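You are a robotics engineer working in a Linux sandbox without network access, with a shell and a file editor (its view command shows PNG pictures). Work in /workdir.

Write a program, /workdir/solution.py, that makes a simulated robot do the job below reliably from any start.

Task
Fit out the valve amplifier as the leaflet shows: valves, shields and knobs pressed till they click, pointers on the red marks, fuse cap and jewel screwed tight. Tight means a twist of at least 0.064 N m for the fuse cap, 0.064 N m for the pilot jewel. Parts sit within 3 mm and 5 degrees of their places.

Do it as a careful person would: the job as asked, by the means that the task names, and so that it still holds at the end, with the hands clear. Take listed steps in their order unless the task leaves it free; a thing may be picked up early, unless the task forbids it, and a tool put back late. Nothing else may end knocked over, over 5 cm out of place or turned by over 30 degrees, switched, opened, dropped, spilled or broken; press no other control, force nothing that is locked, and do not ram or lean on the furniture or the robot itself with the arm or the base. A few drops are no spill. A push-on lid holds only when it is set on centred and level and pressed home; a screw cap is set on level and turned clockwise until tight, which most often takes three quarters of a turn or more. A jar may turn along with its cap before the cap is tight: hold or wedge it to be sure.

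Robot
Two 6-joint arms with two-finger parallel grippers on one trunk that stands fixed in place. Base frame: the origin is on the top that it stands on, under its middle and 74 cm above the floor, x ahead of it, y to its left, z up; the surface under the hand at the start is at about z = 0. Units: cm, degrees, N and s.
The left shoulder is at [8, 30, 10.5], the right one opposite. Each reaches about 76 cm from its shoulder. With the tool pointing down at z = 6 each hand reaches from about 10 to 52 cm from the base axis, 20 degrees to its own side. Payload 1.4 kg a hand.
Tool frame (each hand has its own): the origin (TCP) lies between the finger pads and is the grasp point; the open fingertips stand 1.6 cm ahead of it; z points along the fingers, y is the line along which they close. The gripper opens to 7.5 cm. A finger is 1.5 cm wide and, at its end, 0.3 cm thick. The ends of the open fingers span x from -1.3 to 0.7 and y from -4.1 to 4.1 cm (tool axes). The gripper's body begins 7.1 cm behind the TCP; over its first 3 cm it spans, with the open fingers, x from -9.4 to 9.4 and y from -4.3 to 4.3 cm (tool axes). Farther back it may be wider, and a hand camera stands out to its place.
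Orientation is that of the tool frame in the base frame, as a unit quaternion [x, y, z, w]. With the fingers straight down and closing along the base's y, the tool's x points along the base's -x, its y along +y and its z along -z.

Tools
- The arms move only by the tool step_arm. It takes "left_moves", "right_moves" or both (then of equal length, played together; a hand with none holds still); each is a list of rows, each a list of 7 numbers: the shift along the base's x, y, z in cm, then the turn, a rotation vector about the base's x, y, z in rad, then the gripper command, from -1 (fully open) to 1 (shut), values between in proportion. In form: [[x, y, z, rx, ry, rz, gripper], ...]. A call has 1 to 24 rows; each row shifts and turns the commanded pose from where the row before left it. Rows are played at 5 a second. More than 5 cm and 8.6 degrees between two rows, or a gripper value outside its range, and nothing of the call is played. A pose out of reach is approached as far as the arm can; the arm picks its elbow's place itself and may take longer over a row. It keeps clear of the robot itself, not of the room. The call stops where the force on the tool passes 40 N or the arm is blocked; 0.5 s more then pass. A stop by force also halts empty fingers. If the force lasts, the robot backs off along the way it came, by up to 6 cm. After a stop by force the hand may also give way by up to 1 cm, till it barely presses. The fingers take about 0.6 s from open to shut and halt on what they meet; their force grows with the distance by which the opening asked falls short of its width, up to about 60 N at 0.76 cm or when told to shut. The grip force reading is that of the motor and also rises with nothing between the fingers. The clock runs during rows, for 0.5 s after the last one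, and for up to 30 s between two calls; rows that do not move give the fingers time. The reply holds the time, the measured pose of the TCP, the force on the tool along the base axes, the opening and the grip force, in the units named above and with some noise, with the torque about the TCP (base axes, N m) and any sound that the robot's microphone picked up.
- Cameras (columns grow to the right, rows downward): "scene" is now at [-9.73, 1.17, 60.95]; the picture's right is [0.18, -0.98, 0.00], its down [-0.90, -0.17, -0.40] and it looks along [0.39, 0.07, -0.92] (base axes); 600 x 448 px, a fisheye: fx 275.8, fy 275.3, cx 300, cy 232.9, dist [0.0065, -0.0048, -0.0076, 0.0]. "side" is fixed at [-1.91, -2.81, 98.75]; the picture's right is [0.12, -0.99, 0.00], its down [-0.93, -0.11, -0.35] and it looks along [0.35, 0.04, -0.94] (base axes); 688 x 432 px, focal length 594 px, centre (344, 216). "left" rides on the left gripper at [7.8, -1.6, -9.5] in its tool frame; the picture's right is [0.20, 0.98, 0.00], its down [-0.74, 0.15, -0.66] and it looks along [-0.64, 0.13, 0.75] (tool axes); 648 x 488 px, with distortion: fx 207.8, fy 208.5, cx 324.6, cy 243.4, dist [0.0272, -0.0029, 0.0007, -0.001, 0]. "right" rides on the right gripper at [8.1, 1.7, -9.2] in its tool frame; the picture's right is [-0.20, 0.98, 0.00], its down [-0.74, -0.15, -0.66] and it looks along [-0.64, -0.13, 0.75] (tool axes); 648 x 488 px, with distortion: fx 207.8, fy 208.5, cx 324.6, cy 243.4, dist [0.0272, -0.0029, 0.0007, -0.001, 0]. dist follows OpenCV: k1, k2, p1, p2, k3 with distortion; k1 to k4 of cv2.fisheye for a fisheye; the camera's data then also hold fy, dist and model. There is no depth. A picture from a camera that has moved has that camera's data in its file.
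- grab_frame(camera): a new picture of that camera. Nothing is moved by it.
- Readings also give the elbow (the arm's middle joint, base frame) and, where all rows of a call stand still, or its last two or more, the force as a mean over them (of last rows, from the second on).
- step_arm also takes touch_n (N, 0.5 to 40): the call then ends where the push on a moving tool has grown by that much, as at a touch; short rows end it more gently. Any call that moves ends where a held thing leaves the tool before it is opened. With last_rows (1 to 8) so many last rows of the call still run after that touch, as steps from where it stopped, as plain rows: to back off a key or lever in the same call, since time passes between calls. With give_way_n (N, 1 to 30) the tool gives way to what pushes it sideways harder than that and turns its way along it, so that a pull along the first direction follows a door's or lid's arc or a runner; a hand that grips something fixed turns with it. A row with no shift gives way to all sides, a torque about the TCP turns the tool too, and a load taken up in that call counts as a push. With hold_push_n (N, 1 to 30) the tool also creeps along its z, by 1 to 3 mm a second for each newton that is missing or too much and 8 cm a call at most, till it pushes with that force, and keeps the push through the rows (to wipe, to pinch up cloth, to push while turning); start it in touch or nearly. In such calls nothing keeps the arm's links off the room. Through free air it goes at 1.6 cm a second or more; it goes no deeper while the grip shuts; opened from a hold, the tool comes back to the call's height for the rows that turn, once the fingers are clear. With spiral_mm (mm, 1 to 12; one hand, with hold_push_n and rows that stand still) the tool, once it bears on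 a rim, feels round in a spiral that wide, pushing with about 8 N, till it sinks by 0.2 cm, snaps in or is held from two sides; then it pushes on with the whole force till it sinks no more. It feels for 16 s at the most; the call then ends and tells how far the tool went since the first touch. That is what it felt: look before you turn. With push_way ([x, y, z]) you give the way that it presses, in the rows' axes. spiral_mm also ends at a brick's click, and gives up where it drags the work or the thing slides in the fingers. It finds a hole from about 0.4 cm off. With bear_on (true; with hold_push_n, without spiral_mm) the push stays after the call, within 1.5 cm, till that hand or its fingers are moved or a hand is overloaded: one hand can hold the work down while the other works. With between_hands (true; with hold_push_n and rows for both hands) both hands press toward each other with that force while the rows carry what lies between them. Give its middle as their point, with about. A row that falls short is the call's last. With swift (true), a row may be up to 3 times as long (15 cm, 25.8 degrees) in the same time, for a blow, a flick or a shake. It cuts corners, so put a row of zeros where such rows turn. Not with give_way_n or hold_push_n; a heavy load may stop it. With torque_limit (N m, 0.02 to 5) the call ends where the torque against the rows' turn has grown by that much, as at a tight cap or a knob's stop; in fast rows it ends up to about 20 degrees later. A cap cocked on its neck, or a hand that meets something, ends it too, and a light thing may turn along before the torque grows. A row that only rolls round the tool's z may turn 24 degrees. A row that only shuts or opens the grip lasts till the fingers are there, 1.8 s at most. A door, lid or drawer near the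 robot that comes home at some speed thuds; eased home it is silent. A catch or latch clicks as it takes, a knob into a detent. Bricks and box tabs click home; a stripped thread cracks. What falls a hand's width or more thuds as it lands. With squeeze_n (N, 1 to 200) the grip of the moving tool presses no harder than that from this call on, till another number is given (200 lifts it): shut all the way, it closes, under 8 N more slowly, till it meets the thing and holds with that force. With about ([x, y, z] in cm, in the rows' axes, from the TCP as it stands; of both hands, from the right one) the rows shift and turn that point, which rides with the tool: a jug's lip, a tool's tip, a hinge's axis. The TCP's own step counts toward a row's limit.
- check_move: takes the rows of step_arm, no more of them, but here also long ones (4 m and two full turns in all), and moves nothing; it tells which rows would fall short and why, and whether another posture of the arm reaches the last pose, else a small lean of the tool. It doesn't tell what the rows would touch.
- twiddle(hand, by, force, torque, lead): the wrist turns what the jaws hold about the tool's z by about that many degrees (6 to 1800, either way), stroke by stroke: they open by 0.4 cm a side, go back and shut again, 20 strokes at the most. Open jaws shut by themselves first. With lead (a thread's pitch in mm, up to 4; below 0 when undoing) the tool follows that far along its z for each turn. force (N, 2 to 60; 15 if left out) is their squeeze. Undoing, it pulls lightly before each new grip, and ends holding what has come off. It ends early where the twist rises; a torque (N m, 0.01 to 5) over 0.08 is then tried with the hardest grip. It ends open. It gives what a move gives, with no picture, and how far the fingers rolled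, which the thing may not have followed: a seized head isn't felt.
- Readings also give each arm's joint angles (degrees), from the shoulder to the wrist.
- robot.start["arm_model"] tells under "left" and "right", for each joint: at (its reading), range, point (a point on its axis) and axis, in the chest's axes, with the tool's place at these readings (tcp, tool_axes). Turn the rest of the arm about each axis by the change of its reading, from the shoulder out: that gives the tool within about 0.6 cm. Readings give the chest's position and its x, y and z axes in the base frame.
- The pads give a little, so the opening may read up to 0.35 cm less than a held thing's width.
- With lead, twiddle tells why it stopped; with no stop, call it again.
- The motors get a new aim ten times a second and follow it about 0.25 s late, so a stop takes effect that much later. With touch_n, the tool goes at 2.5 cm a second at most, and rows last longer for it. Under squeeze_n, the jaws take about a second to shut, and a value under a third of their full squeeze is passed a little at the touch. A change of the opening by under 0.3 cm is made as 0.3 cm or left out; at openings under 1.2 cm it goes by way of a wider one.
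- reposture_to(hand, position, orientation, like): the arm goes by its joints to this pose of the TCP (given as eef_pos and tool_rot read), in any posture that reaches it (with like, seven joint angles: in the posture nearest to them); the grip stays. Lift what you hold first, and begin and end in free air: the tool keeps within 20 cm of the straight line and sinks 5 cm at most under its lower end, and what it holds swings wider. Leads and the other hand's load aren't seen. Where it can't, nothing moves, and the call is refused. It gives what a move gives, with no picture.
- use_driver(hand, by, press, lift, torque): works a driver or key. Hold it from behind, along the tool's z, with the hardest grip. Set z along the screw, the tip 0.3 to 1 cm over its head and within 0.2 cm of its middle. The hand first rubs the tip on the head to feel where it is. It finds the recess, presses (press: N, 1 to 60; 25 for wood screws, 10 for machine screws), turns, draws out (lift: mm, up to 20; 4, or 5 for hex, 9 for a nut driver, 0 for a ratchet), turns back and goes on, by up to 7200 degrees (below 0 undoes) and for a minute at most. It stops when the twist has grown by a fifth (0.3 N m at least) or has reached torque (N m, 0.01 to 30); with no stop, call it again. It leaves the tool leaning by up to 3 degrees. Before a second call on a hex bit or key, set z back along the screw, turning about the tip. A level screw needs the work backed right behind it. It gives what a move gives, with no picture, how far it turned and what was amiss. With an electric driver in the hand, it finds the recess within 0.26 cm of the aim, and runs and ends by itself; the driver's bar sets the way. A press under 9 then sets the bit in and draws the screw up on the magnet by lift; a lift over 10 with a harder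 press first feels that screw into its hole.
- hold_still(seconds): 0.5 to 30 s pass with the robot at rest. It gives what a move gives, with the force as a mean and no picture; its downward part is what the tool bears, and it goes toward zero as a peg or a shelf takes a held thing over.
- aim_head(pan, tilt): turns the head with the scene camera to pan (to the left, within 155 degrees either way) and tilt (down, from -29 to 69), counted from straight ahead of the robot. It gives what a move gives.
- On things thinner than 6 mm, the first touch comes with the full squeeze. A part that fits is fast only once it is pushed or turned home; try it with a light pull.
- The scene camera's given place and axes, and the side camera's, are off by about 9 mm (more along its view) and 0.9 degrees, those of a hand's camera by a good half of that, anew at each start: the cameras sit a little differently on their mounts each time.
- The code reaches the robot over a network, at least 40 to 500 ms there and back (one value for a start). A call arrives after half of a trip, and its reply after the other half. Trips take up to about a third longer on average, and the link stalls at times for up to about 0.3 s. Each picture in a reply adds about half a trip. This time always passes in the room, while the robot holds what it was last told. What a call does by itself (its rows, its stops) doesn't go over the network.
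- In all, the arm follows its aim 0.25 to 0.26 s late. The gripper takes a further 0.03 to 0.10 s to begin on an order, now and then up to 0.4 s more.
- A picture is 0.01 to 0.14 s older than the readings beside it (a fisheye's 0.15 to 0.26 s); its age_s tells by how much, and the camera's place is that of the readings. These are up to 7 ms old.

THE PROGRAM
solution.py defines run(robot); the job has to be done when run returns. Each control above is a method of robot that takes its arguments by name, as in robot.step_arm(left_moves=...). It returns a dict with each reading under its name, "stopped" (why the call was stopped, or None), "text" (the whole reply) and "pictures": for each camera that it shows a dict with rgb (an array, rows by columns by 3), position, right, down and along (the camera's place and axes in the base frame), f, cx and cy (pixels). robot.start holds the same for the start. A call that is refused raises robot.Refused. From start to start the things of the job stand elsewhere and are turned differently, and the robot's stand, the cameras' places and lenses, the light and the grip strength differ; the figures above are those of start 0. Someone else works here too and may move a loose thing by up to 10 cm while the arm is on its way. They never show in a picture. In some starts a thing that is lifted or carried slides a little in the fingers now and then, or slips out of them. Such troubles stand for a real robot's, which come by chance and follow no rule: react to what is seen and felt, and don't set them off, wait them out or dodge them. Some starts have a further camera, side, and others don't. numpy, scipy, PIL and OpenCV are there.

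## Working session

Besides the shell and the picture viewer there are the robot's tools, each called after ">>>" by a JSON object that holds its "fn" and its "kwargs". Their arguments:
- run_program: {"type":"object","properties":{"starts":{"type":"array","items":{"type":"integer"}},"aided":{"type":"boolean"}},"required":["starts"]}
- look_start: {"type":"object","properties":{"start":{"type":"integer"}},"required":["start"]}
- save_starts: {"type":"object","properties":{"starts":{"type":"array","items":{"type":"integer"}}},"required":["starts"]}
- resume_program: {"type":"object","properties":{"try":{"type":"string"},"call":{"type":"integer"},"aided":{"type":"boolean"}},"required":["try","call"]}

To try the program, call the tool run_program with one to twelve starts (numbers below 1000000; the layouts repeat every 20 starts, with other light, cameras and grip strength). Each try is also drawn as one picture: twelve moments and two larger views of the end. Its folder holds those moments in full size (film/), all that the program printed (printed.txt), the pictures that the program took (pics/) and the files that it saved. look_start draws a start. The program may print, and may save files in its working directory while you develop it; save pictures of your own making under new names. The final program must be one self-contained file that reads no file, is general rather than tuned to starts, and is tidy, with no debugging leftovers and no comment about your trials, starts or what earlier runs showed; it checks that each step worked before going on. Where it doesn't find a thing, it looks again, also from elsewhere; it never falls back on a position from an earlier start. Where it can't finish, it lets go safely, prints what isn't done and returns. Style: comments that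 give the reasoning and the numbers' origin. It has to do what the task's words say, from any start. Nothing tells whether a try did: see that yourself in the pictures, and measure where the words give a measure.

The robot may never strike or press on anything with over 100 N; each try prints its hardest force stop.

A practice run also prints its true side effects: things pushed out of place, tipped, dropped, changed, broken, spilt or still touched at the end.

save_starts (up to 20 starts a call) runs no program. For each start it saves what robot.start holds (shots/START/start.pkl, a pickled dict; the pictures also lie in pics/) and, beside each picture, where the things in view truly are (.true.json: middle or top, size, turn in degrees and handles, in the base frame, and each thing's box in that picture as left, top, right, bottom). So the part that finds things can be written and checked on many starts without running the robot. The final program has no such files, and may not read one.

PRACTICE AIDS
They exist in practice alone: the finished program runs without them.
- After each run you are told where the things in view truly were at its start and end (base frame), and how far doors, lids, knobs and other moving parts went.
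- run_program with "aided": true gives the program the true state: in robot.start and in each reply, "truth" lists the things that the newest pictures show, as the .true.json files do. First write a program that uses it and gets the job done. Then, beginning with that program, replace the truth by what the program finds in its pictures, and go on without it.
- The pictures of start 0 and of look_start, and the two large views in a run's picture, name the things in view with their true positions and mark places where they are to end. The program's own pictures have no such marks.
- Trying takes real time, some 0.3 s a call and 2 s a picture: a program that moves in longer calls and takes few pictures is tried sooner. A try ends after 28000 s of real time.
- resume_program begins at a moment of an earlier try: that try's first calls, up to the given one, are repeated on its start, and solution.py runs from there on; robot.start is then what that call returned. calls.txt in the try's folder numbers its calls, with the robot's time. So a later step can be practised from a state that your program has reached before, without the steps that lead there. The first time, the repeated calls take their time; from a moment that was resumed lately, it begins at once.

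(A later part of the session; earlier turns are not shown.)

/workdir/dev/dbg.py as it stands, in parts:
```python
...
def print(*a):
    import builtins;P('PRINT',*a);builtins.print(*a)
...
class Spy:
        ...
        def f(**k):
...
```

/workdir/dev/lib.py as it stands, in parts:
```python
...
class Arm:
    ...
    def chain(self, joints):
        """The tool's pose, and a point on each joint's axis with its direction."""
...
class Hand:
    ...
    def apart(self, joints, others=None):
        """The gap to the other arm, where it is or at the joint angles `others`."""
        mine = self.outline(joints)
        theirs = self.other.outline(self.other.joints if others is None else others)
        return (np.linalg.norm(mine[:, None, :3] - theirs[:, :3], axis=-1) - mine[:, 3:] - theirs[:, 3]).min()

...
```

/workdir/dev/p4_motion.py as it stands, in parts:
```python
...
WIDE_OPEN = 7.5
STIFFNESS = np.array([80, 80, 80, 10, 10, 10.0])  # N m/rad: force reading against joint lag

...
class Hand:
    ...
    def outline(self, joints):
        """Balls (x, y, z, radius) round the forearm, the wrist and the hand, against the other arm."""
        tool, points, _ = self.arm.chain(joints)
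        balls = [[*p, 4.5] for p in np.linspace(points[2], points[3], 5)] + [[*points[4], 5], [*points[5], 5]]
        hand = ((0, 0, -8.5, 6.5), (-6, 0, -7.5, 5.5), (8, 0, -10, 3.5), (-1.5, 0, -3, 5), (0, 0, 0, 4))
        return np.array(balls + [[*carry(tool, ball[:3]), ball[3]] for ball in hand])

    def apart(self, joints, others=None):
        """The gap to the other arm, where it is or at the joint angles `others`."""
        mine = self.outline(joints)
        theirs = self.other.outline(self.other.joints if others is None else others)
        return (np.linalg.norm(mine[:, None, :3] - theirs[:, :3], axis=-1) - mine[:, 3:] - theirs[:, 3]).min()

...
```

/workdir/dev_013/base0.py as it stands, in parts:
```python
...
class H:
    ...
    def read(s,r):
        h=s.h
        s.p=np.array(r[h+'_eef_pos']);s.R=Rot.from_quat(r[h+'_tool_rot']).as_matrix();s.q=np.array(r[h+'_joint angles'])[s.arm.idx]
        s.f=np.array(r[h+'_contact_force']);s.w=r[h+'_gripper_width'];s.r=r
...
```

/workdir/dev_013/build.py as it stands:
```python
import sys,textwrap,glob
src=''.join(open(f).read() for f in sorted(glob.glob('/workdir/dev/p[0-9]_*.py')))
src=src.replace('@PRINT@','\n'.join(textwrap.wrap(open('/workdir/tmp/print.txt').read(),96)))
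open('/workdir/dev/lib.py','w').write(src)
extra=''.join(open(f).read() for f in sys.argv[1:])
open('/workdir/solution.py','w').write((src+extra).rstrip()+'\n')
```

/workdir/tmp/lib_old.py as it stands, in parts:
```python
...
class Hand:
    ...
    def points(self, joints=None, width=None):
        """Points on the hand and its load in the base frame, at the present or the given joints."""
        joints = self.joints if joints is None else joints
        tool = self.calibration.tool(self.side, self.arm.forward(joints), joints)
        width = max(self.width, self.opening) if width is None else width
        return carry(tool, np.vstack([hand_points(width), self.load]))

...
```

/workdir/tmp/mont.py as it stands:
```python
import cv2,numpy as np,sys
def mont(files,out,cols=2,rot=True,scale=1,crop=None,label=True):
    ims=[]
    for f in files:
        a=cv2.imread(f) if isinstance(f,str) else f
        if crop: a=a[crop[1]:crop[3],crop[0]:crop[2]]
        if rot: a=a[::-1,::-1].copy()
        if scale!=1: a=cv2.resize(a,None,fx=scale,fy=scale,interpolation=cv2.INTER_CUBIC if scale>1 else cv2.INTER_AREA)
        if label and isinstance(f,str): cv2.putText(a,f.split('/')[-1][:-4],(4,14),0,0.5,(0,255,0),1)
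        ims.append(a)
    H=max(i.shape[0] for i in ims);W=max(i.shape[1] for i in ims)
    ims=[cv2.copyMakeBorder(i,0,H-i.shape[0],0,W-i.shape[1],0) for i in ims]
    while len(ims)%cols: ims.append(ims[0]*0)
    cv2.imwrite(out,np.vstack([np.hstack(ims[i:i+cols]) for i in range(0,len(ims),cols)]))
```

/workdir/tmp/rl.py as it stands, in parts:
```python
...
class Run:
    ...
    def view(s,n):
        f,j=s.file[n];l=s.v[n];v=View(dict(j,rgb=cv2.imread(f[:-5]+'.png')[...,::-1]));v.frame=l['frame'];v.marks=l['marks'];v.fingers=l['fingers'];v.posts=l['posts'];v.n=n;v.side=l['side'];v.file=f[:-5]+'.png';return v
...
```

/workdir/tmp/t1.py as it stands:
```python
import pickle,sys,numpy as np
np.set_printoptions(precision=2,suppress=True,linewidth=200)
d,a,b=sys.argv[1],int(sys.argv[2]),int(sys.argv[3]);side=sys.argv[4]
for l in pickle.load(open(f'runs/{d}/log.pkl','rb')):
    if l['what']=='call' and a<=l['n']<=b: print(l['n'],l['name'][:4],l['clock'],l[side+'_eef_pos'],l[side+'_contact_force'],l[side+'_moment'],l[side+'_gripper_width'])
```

View /workdir/tmp/a.png

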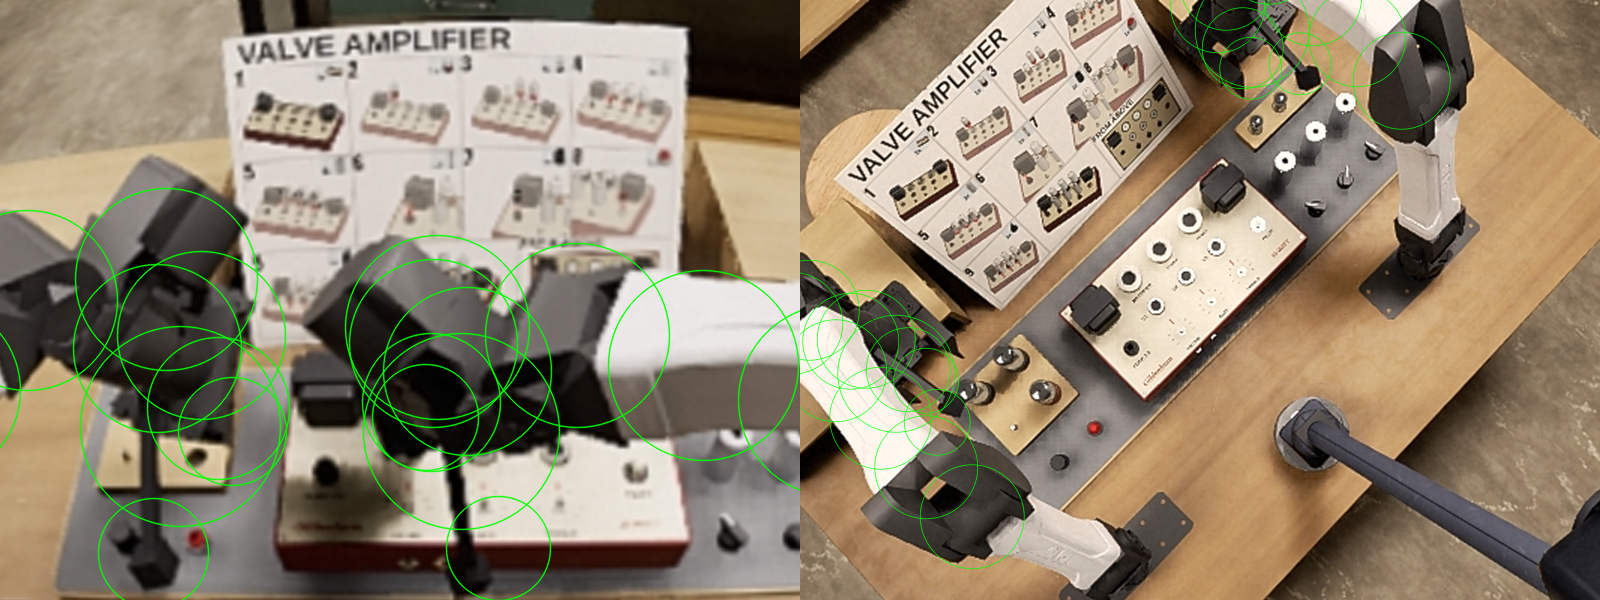

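```bash
cd /workdir && python3 - <<'EOF'
def sub(f,a,b):
    s=open(f).read();assert s.count(a)==1,(f,a,s.count(a));open(f,'w').write(s.replace(a,b))
P4='dev/p4_motion.py'
sub(P4,'''        tool, points, _ = self.arm.chain(joints)
        balls = [[*p, 4.5] for p in np.linspace(points[2], points[3], 5)] + [[*points[4], 5], [*points[5], 5]]
''','''        tool, points, axes = self.arm.chain(joints)
        motor = points[4] + (points[4] - points[5]) @ axes[4] * axes[4] / 2  # it sticks out of the wrist
        balls = [[*p, 4.8] for p in np.linspace(points[2], points[3], 6)] + [[*motor, 5.8], [*points[5], 5]]
''')
sub(P4,'''        """The gap to the other arm, where it is or at the joint angles `others`."""
        mine = self.outline(joints)
        theirs = self.other.outline(self.other.joints if others is None else others)
''','''        """The gap to the head's mast and the other arm, where it is or at the joint angles `others`."""
        mine = self.outline(joints)
        theirs = np.vstack([MAST, self.other.outline(self.other.joints if others is None else others)])
''')
sub(P4,'''STIFFNESS = ''','''MAST = np.array([[0, 0, z, 3.5] for z in range(0, 50, 4)])  # balls (x, y, z, radius) in the base frame
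STIFFNESS = ''')
EOF
python3 dev/build.py dev/dbg.py; for r in 014_start25 013_start5 014_start28; do echo "## $r"; awk '/== pointer/{c++} c>=1' runs/$r/out.txt | grep -E "==|grasp|set_down|survey|PRINT" | cut -c1-230; done; grep survey runs/014_start25/out.txt | head -2 | cut -c1-400; cat tmp/plan.py
```

```text
## 014_start25
 1173 == pointer knob (-5.3, 5.8) call 653 cpu 114
 1173  grasp right -10 -48 [ -6.01 -27.73  -5.4 ]
 1190  grasped True 662 0.9
 1190  set_down 662 [  0.96 -33.91  -5.55] -16
 1200  grasp right -10 16 [ -6.06 -33.77  -5.4 ]
 1212  grasped True 675 0.9
 1212  set_down 675 [  1.09 -27.81  -5.53] -29
 1221  grasp right 25 -29 [  1.09 -27.81  -5.53]
 1233  grasped True 688 0.87
 1275 == pointer knob (-5.3, 0.0) call 718 cpu 122
 1275  grasp right 25 -16 [  0.96 -33.91  -5.55]
 1293  grasped True 727 0.87
 1348 == pointer knob (-5.3, -5.8) call 767 cpu 129
    P('==',kind.name,seat,'call',D.n,'cpu %.0f'%time.process_time());return old(self,kind,seat)
    self.survey(self.hands[part.frame[1, 3] < 0])  # what bars the way may not be there
## 013_start5
 1132 == pointer knob (-5.3, 5.8) call 598 cpu 95
 1132  grasp right 0 32 [ -5.89 -21.31  -5.4 ]
 1148  grasped True 606 0.88
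 1148  set_down 606 [ -6.5 -12.5   0. ] 50
 1162  grasp right 25 50 [ -6.5 -12.5   0. ]
 1174  grasped True 620 0.87
 1210 == pointer knob (-5.3, 0.0) call 646 cpu 103
 1210  grasp right 0 -48 [ -5.85 -27.53  -5.4 ]
 1231  grasped True 655 0.88
 1231  set_down 655 [ -6.5 -12.5   0. ] 50
 1248  grasp right 25 50 [ -6.5 -12.5   0. ]
 1260  grasped True 670 0.87
 1286 == pointer knob (-5.3, -5.8) call 691 cpu 109
 1286  grasp right -10 16 [ -5.95 -33.75  -5.4 ]
 1309  grasped True 701 0.88
 1309  set_down 701 [  1.12 -33.84  -5.52] -16
 1319  grasp right 25 -16 [  1.12 -33.84  -5.52]
 1332  grasped True 714 0.87
 1374 PRINT All parts are fitted.
## 014_start28
 1379 == pointer knob (-5.3, 5.8) call 760 cpu 134
 1379  grasp right 0 32 [ -5.64 -21.14  -5.4 ]
 1392  grasped True 768 0.88
 1392  set_down 768 [  1.5  -27.72  -5.44] -3
 1404  grasp right 25 -48 [ -5.69 -27.35  -5.4 ]
 1416  grasped True 782 0.87
 1455 == pointer knob (-5.3, 0.0) call 810 cpu 141
 1455  grasp right 25 -3 [  1.5  -27.72  -5.44]
 1474  grasped True 820 0.87
 1508 == pointer knob (-5.3, -5.8) call 845 cpu 145
 1508  grasp right 25 16 [ -5.69 -33.6   -5.4 ]
 1526  grasped True 854 0.9
 1572 PRINT All parts are fitted.
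   32 survey 20 [7, 18, 21] fuse cap [-5.7 30. ] 0.80; rectifier [ 2.1 24.5] 0.72; pilot jewel [-5.6 23.5] 0.71; power [ 8.6 31. ] 0.64; power [ 8.6 24.5] 0.59; fuse [ 2.  30.9] 0.55; ~power [ 1.8 24.4] 0.45; ~rectifier [ 8.4 30.8] 0.43
   64 survey 36 [0, 0, 0] pointer knob [ -6.1 -33.8] 0.76; pointer knob [ -6.1 -21.5] 0.72; preamp [  8.5 -28.8] 0.71; preamp [  8.5 -33.7] 0.70; preamp [  8.5 -23.8] 0.69; shield [  1.1 -34.2] 0.67; pointer knob [ -6.  -27.7] 0.66; shield [  1. -28.] 0.63; shield [  1.  -21.9] 0.61; ~fuse cap [ -6.4 -33.6] 0.50; ~fuse [  8.5 -33.9] 0.48; ~fuse [  8.2 -28.8] 0.46; ~fuse cap [  9.9 -28.5] 0.45; ~fu
import sys,pickle,json,time;sys.path.insert(0,'/workdir/dev')
from lib import *
np.set_printoptions(precision=1,suppress=True,linewidth=200)
NOM=[(RECTIFIER,2,24.5,-4.82,0),(POWER,8.5,24.5,-4.82,0),(POWER,8.5,31,-4.82,0)]+[(PREAMP,9,-23.5-5*k,-5.4,0) for k in range(3)]+[(SHIELD,1.5,-21.5-6.2*k,-5.4,0) for k in range(3)]+[(FUSE,2,31,-5.4,0),(CAP,-5.7,30,-5.4,0),(JEWEL,-5.7,23.5,-5.4,0)]+[(KNOB,-5.8,y,-5.4,a) for y,a in((-21.3,35),(-27.4,-50),(-33.6,15))]
def make(s):
    class R: start=pickle.load(open(f'/workdir/shots/{s}/start.pkl','rb'))
    J=Job(R);t=json.load(open(f'/workdir/shots/{s}/pics/000_side.true.json'))['things'][0];J.calibration.set_chassis(*t['centre'][:2],t['yaw']+90,.5)
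    for k,x,y,z,a in NOM: J.stand(Part(k,None),standing((x,y),z,a))
    return J
if __name__=='__main__':
  for s in map(int,sys.argv[1:]):
    J=make(s);o=[]
    for (kind,seat),p in zip(STEPS,list(J.loose)):
        try:
            h,t=J.plan(p,seat);post=J.obstacles.posts.pop(p);m=J.heading_to_set(h,kind,inverse(kind.grip(t)),seat);J.obstacles.posts[p]=post
            o.append('%s%d%s'%(h.side[0],t,'P' if m[1] is None else '?' if min(m[0],J.heading_to_take(h,p,t)[0])<.6 else ''))
        except Failed: o.append('NONE')
        J.spots+=[p.frame[:3,3]]*(not kind.racked);J.stand(p,standing(seat,kind.home,0));J.obstacles.posts[seat]=J.forget(p)
        if kind in SCREWED:
            try: o[-1]+='/%d'%J.screwing_arc(J.hands[seat[1]<0],kind,seat)[0]
            except Failed: o[-1]+='/NONE'
    print(s,J.calibration.chassis()[:2,3],*o,flush=True)
```

```bash
cd /workdir/tmp; cat > q17.py <<'EOF'
from rl import *
for d in sorted(glob.glob('/workdir/runs/%s_start*'%sys.argv[1])):
    if not os.path.exists(d+'/log.pkl'): continue
    R=Run(d);known=[];out=[]
    for l in R.v.values():
        for k,p,a,t in l['truth']:
            if abs(p[1])<16 and abs(p[0])<9 or min(np.linalg.norm(f[0][:3,3]-p) for f in l['fingers'])<6 and p[2]>-4: continue
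            if not any(k==k2 and np.linalg.norm(p-p2)<.7 for k2,p2 in known):
                known.append((k,p))
                if l['n']>36 and not any(e['what']=='grasped' and e['kind']==k and 0<l['n']-e['n']<16 for e in R.log): out.append('%s@%d %s yaw %.0f tilt %d'%(k,l['n'],p.round(1),a,t))
    print(d[-11:],*out,sep=' | ')
EOF
python3 q17.py '01[234]'; cat ev.log; ls ev_* | wc -l; python3 - <<'EOF'
from rl import *
R=Run('014_start25');print([(n,l['side'][0],l['marks']) for n,l in R.v.items()][:24])
mont([R.view(n).rgb[...,::-1].astype(np.uint8) for n in(30,32,34)],'/workdir/tmp/a.png',cols=3,rot=False)
EOF
```

```text
/013_start0
013_start10
013_start12 | pointer knob@620 [  0.3 -24.4  -5.4] yaw 33 tilt 0
013_start14
013_start17 | valve shield@275 [  3.2 -31.3  -5.4] yaw 1 tilt 0
/013_start2 | valve shield@198 [ -2.2 -27.5  -5.4] yaw 0 tilt 0
/013_start3 | pointer knob@584 [  0.1 -19.   -5.4] yaw 32 tilt 0
/013_start4
/013_start5
/013_start7
/013_start8 | valve shield@47 [ -1.8 -29.4  -5.4] yaw -1 tilt 0
/013_start9
014_start20
014_start21
014_start22
014_start23
014_start24
014_start25 | fuse cap@439 [-2.9 25.2 -5.4] yaw 3 tilt 0
014_start26 | valve shield@219 [ -2.  -31.7  -5.4] yaw 0 tilt 0
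014_start27
014_start28
014_start29
014_start30 | valve shield@50 [  3.9 -23.4  -6.8] yaw 62 tilt 90
014_start31
4
[(6, 'l', 47), (8, 'l', 49), (10, 'l', 44), (12, 'l', 47), (14, 'l', 49), (16, 'l', 7), (18, 'l', 18), (20, 'l', 21), (22, 'r', 43), (24, 'r', 42), (26, 'r', 39), (28, 'r', 44), (30, 'r', 48), (32, 'r', 0), (34, 'r', 0), (36, 'r', 0), (38, 'l', 6), (41, 'l', 5), (50, 'r', 37), (51, 'l', 42), (55, 'r', 35), (56, 'l', 42), (58, 'l', 42), (68, 'r', 34)]
```

View /workdir/tmp/a.png

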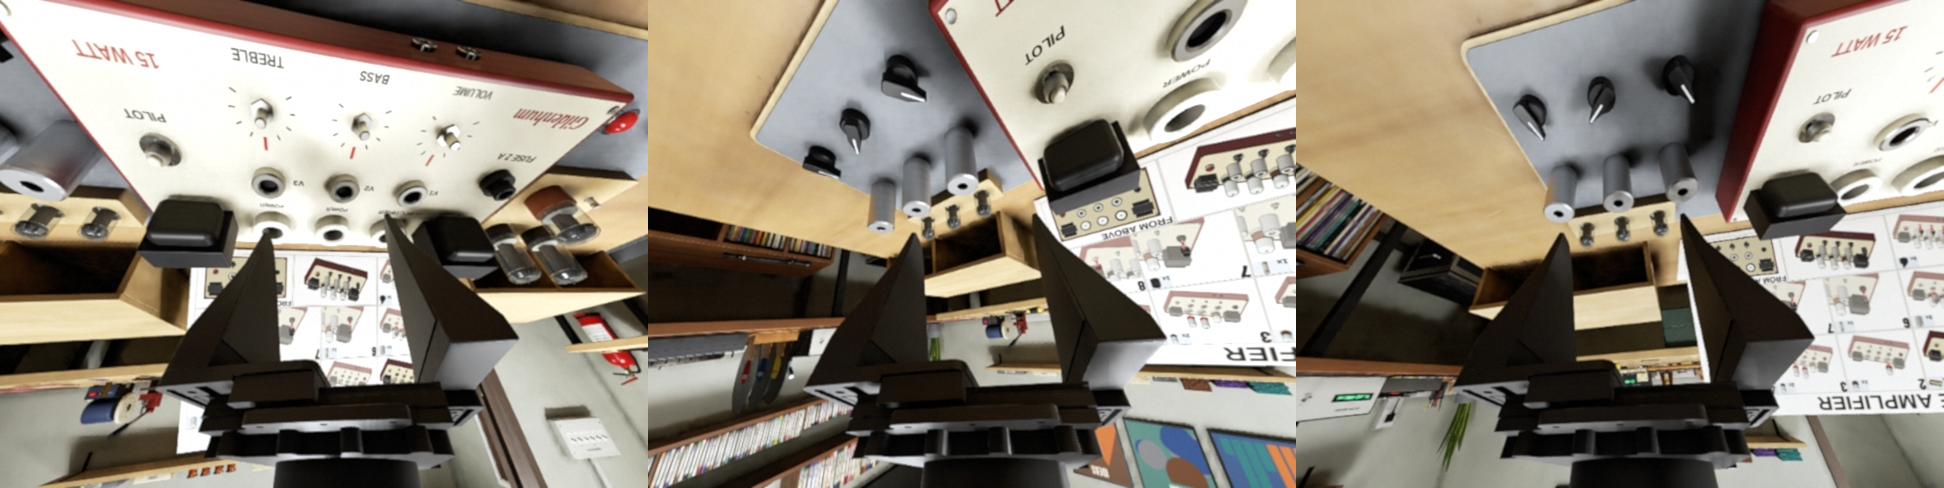

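```bash
cd /workdir
awk '/== valve shield/{c++} c==3' runs/014_start24/out.txt | grep -v press | head -12 | cut -c1-200; python3 tmp/t1.py 014_start24 330 343 right; ls tmp/ev_* | wc -l
```

```text
  611 == valve shield (-0.4, -5.8) call 328 cpu 75
  611  grasp right 45 -4 [  1.27 -33.94  -5.4 ]
  619    sight 331 marks [0] score 0.48 at [  0.56 -33.65  -5.34] moved [-0.71  0.28  0.06] tilt 0.0 yaw 0.0 | err [-0.94  0.25  0.1 ] tilt 0 yaw 0.0
  626     settle x3 [-0.04  0.01  0.02] lead [-0.75  0.53  0.03 -0.22 -0.53 -0.85]
  626    sight 335 marks [0] score 0.35 at [  0.86 -33.76  -5.5 ] moved [ 0.29 -0.11 -0.16] tilt 0.0 yaw -0.0 | err [-0.64  0.14 -0.05] tilt 0 yaw 0.0
  633  grasped True 338 2.94
  646     settle x2 [ 0.03 -0.   -0.18] lead [-0.17 -0.43  0.04 -0.15  0.09 -0.66]
  646    measure 345 marks [0, 19] score [ 0.73  0.5   0.5  -0.1   0.  ] at [ 0.03 -5.54  6.16] moved [ 0.5   0.24 -0.15] tilt 1.1 yaw 26.6 | err [-0.07 -0.04  0.01] tilt 1 yaw 30.0
  654     settle x3 [ 0.   -0.03 -0.1 ] lead [-0.55 -0.54  0.1  -0.36 -0.37  0.07]
  654    measure 350 marks [0, 25] score [ 0.78  0.54  0.6  -0.2   0.  ] at [-0.56 -5.72  5.51] moved [ 0.01  0.03 -0.02] tilt 0.2 yaw 26.8 | err [-0.06 -0.02 -0.04] tilt 0 yaw 30.0
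  663     settle x3 [-0.01 -0.03  0.04] lead [-0.62 -0.47 -0.2  -0.04 -0.47 -0.38]
  663    measure 355 marks [0, 25] score [ 0.7   0.47  0.6  -0.2   0.  ] at [-0.39 -5.8   5.66] moved [ 0.02  0.   -0.01] tilt 0.2 yaw 26.2 | err [0.01 0.   0.  ] tilt 0 yaw 30.0
330 step 619.3 [33.64, -32.0, 12.36] [-0.4, 0.8, 1.8] [-0.01, 0.04, 0.0] 4.58
332 step 622.0 [33.06, -31.71, 10.72] [0.0, 1.1, 1.7] [0.02, 0.06, -0.04] 4.58
333 step 624.1 [33.09, -31.74, 10.2] [-2.1, 1.3, 0.4] [0.01, -0.03, -0.09] 4.58
334 step 626.2 [33.04, -31.85, 10.1] [0.0, 2.3, 1.8] [0.0, 0.03, -0.05] 4.58
336 step 629.0 [33.36, -32.07, 6.3] [-0.4, 1.4, 2.6] [-0.03, 0.08, -0.04] 4.58
337 step 630.9 [33.39, -32.08, 6.18] [-1.2, 1.1, 1.3] [-0.06, 0.04, -0.07] 2.94
338 step 633.0 [33.12, -32.1, 8.36] [0.2, 1.1, -2.5] [-0.04, -0.06, -0.03] 2.94
339 step 638.6 [31.89, -3.37, 18.54] [-3.1, -3.4, -3.9] [0.03, 0.01, -0.03] 2.94
340 step 639.6 [31.89, -3.37, 18.54] [-2.5, -1.2, -3.2] [-0.03, 0.01, -0.01] 2.94
341 step 641.7 [31.91, -3.36, 18.56] [-2.7, -2.6, -1.5] [0.0, 0.0, -0.05] 2.94
342 step 643.9 [32.36, -3.09, 17.69] [1.8, 1.3, 0.2] [0.0, 0.03, -0.06] 2.94
343 step 646.0 [32.08, -3.06, 18.26] [2.6, 2.1, 1.9] [-0.01, 0.09, -0.05] 2.94
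6
```

```bash
cd /workdir && wc -l dev/*.py && ls tmp/ev_* | wc -l && tail -5 tmp/ev.log; ps aux | grep python | head
```

```text
    64 dev/base0.py
     6 dev/build.py
   125 dev/dbg.py
    22 dev/geo.py
  1661 dev/lib.py
   214 dev/p1_core.py
   242 dev/p2_panel.py
   287 dev/p3_parts.py
   339 dev/p4_motion.py
   557 dev/p5_job.py
    13 dev/s1.py
    44 dev/s2.py
    20 dev/s3.py
    71 dev/s4.py
   180 dev/s5.py
    29 dev/s6.py
    51 dev/x1.py
     1 dev/x2.py
  3926 total
8
agent     6193  0.0  0.0   4320  2608 ?        S    20:02   0:00 grep python
```

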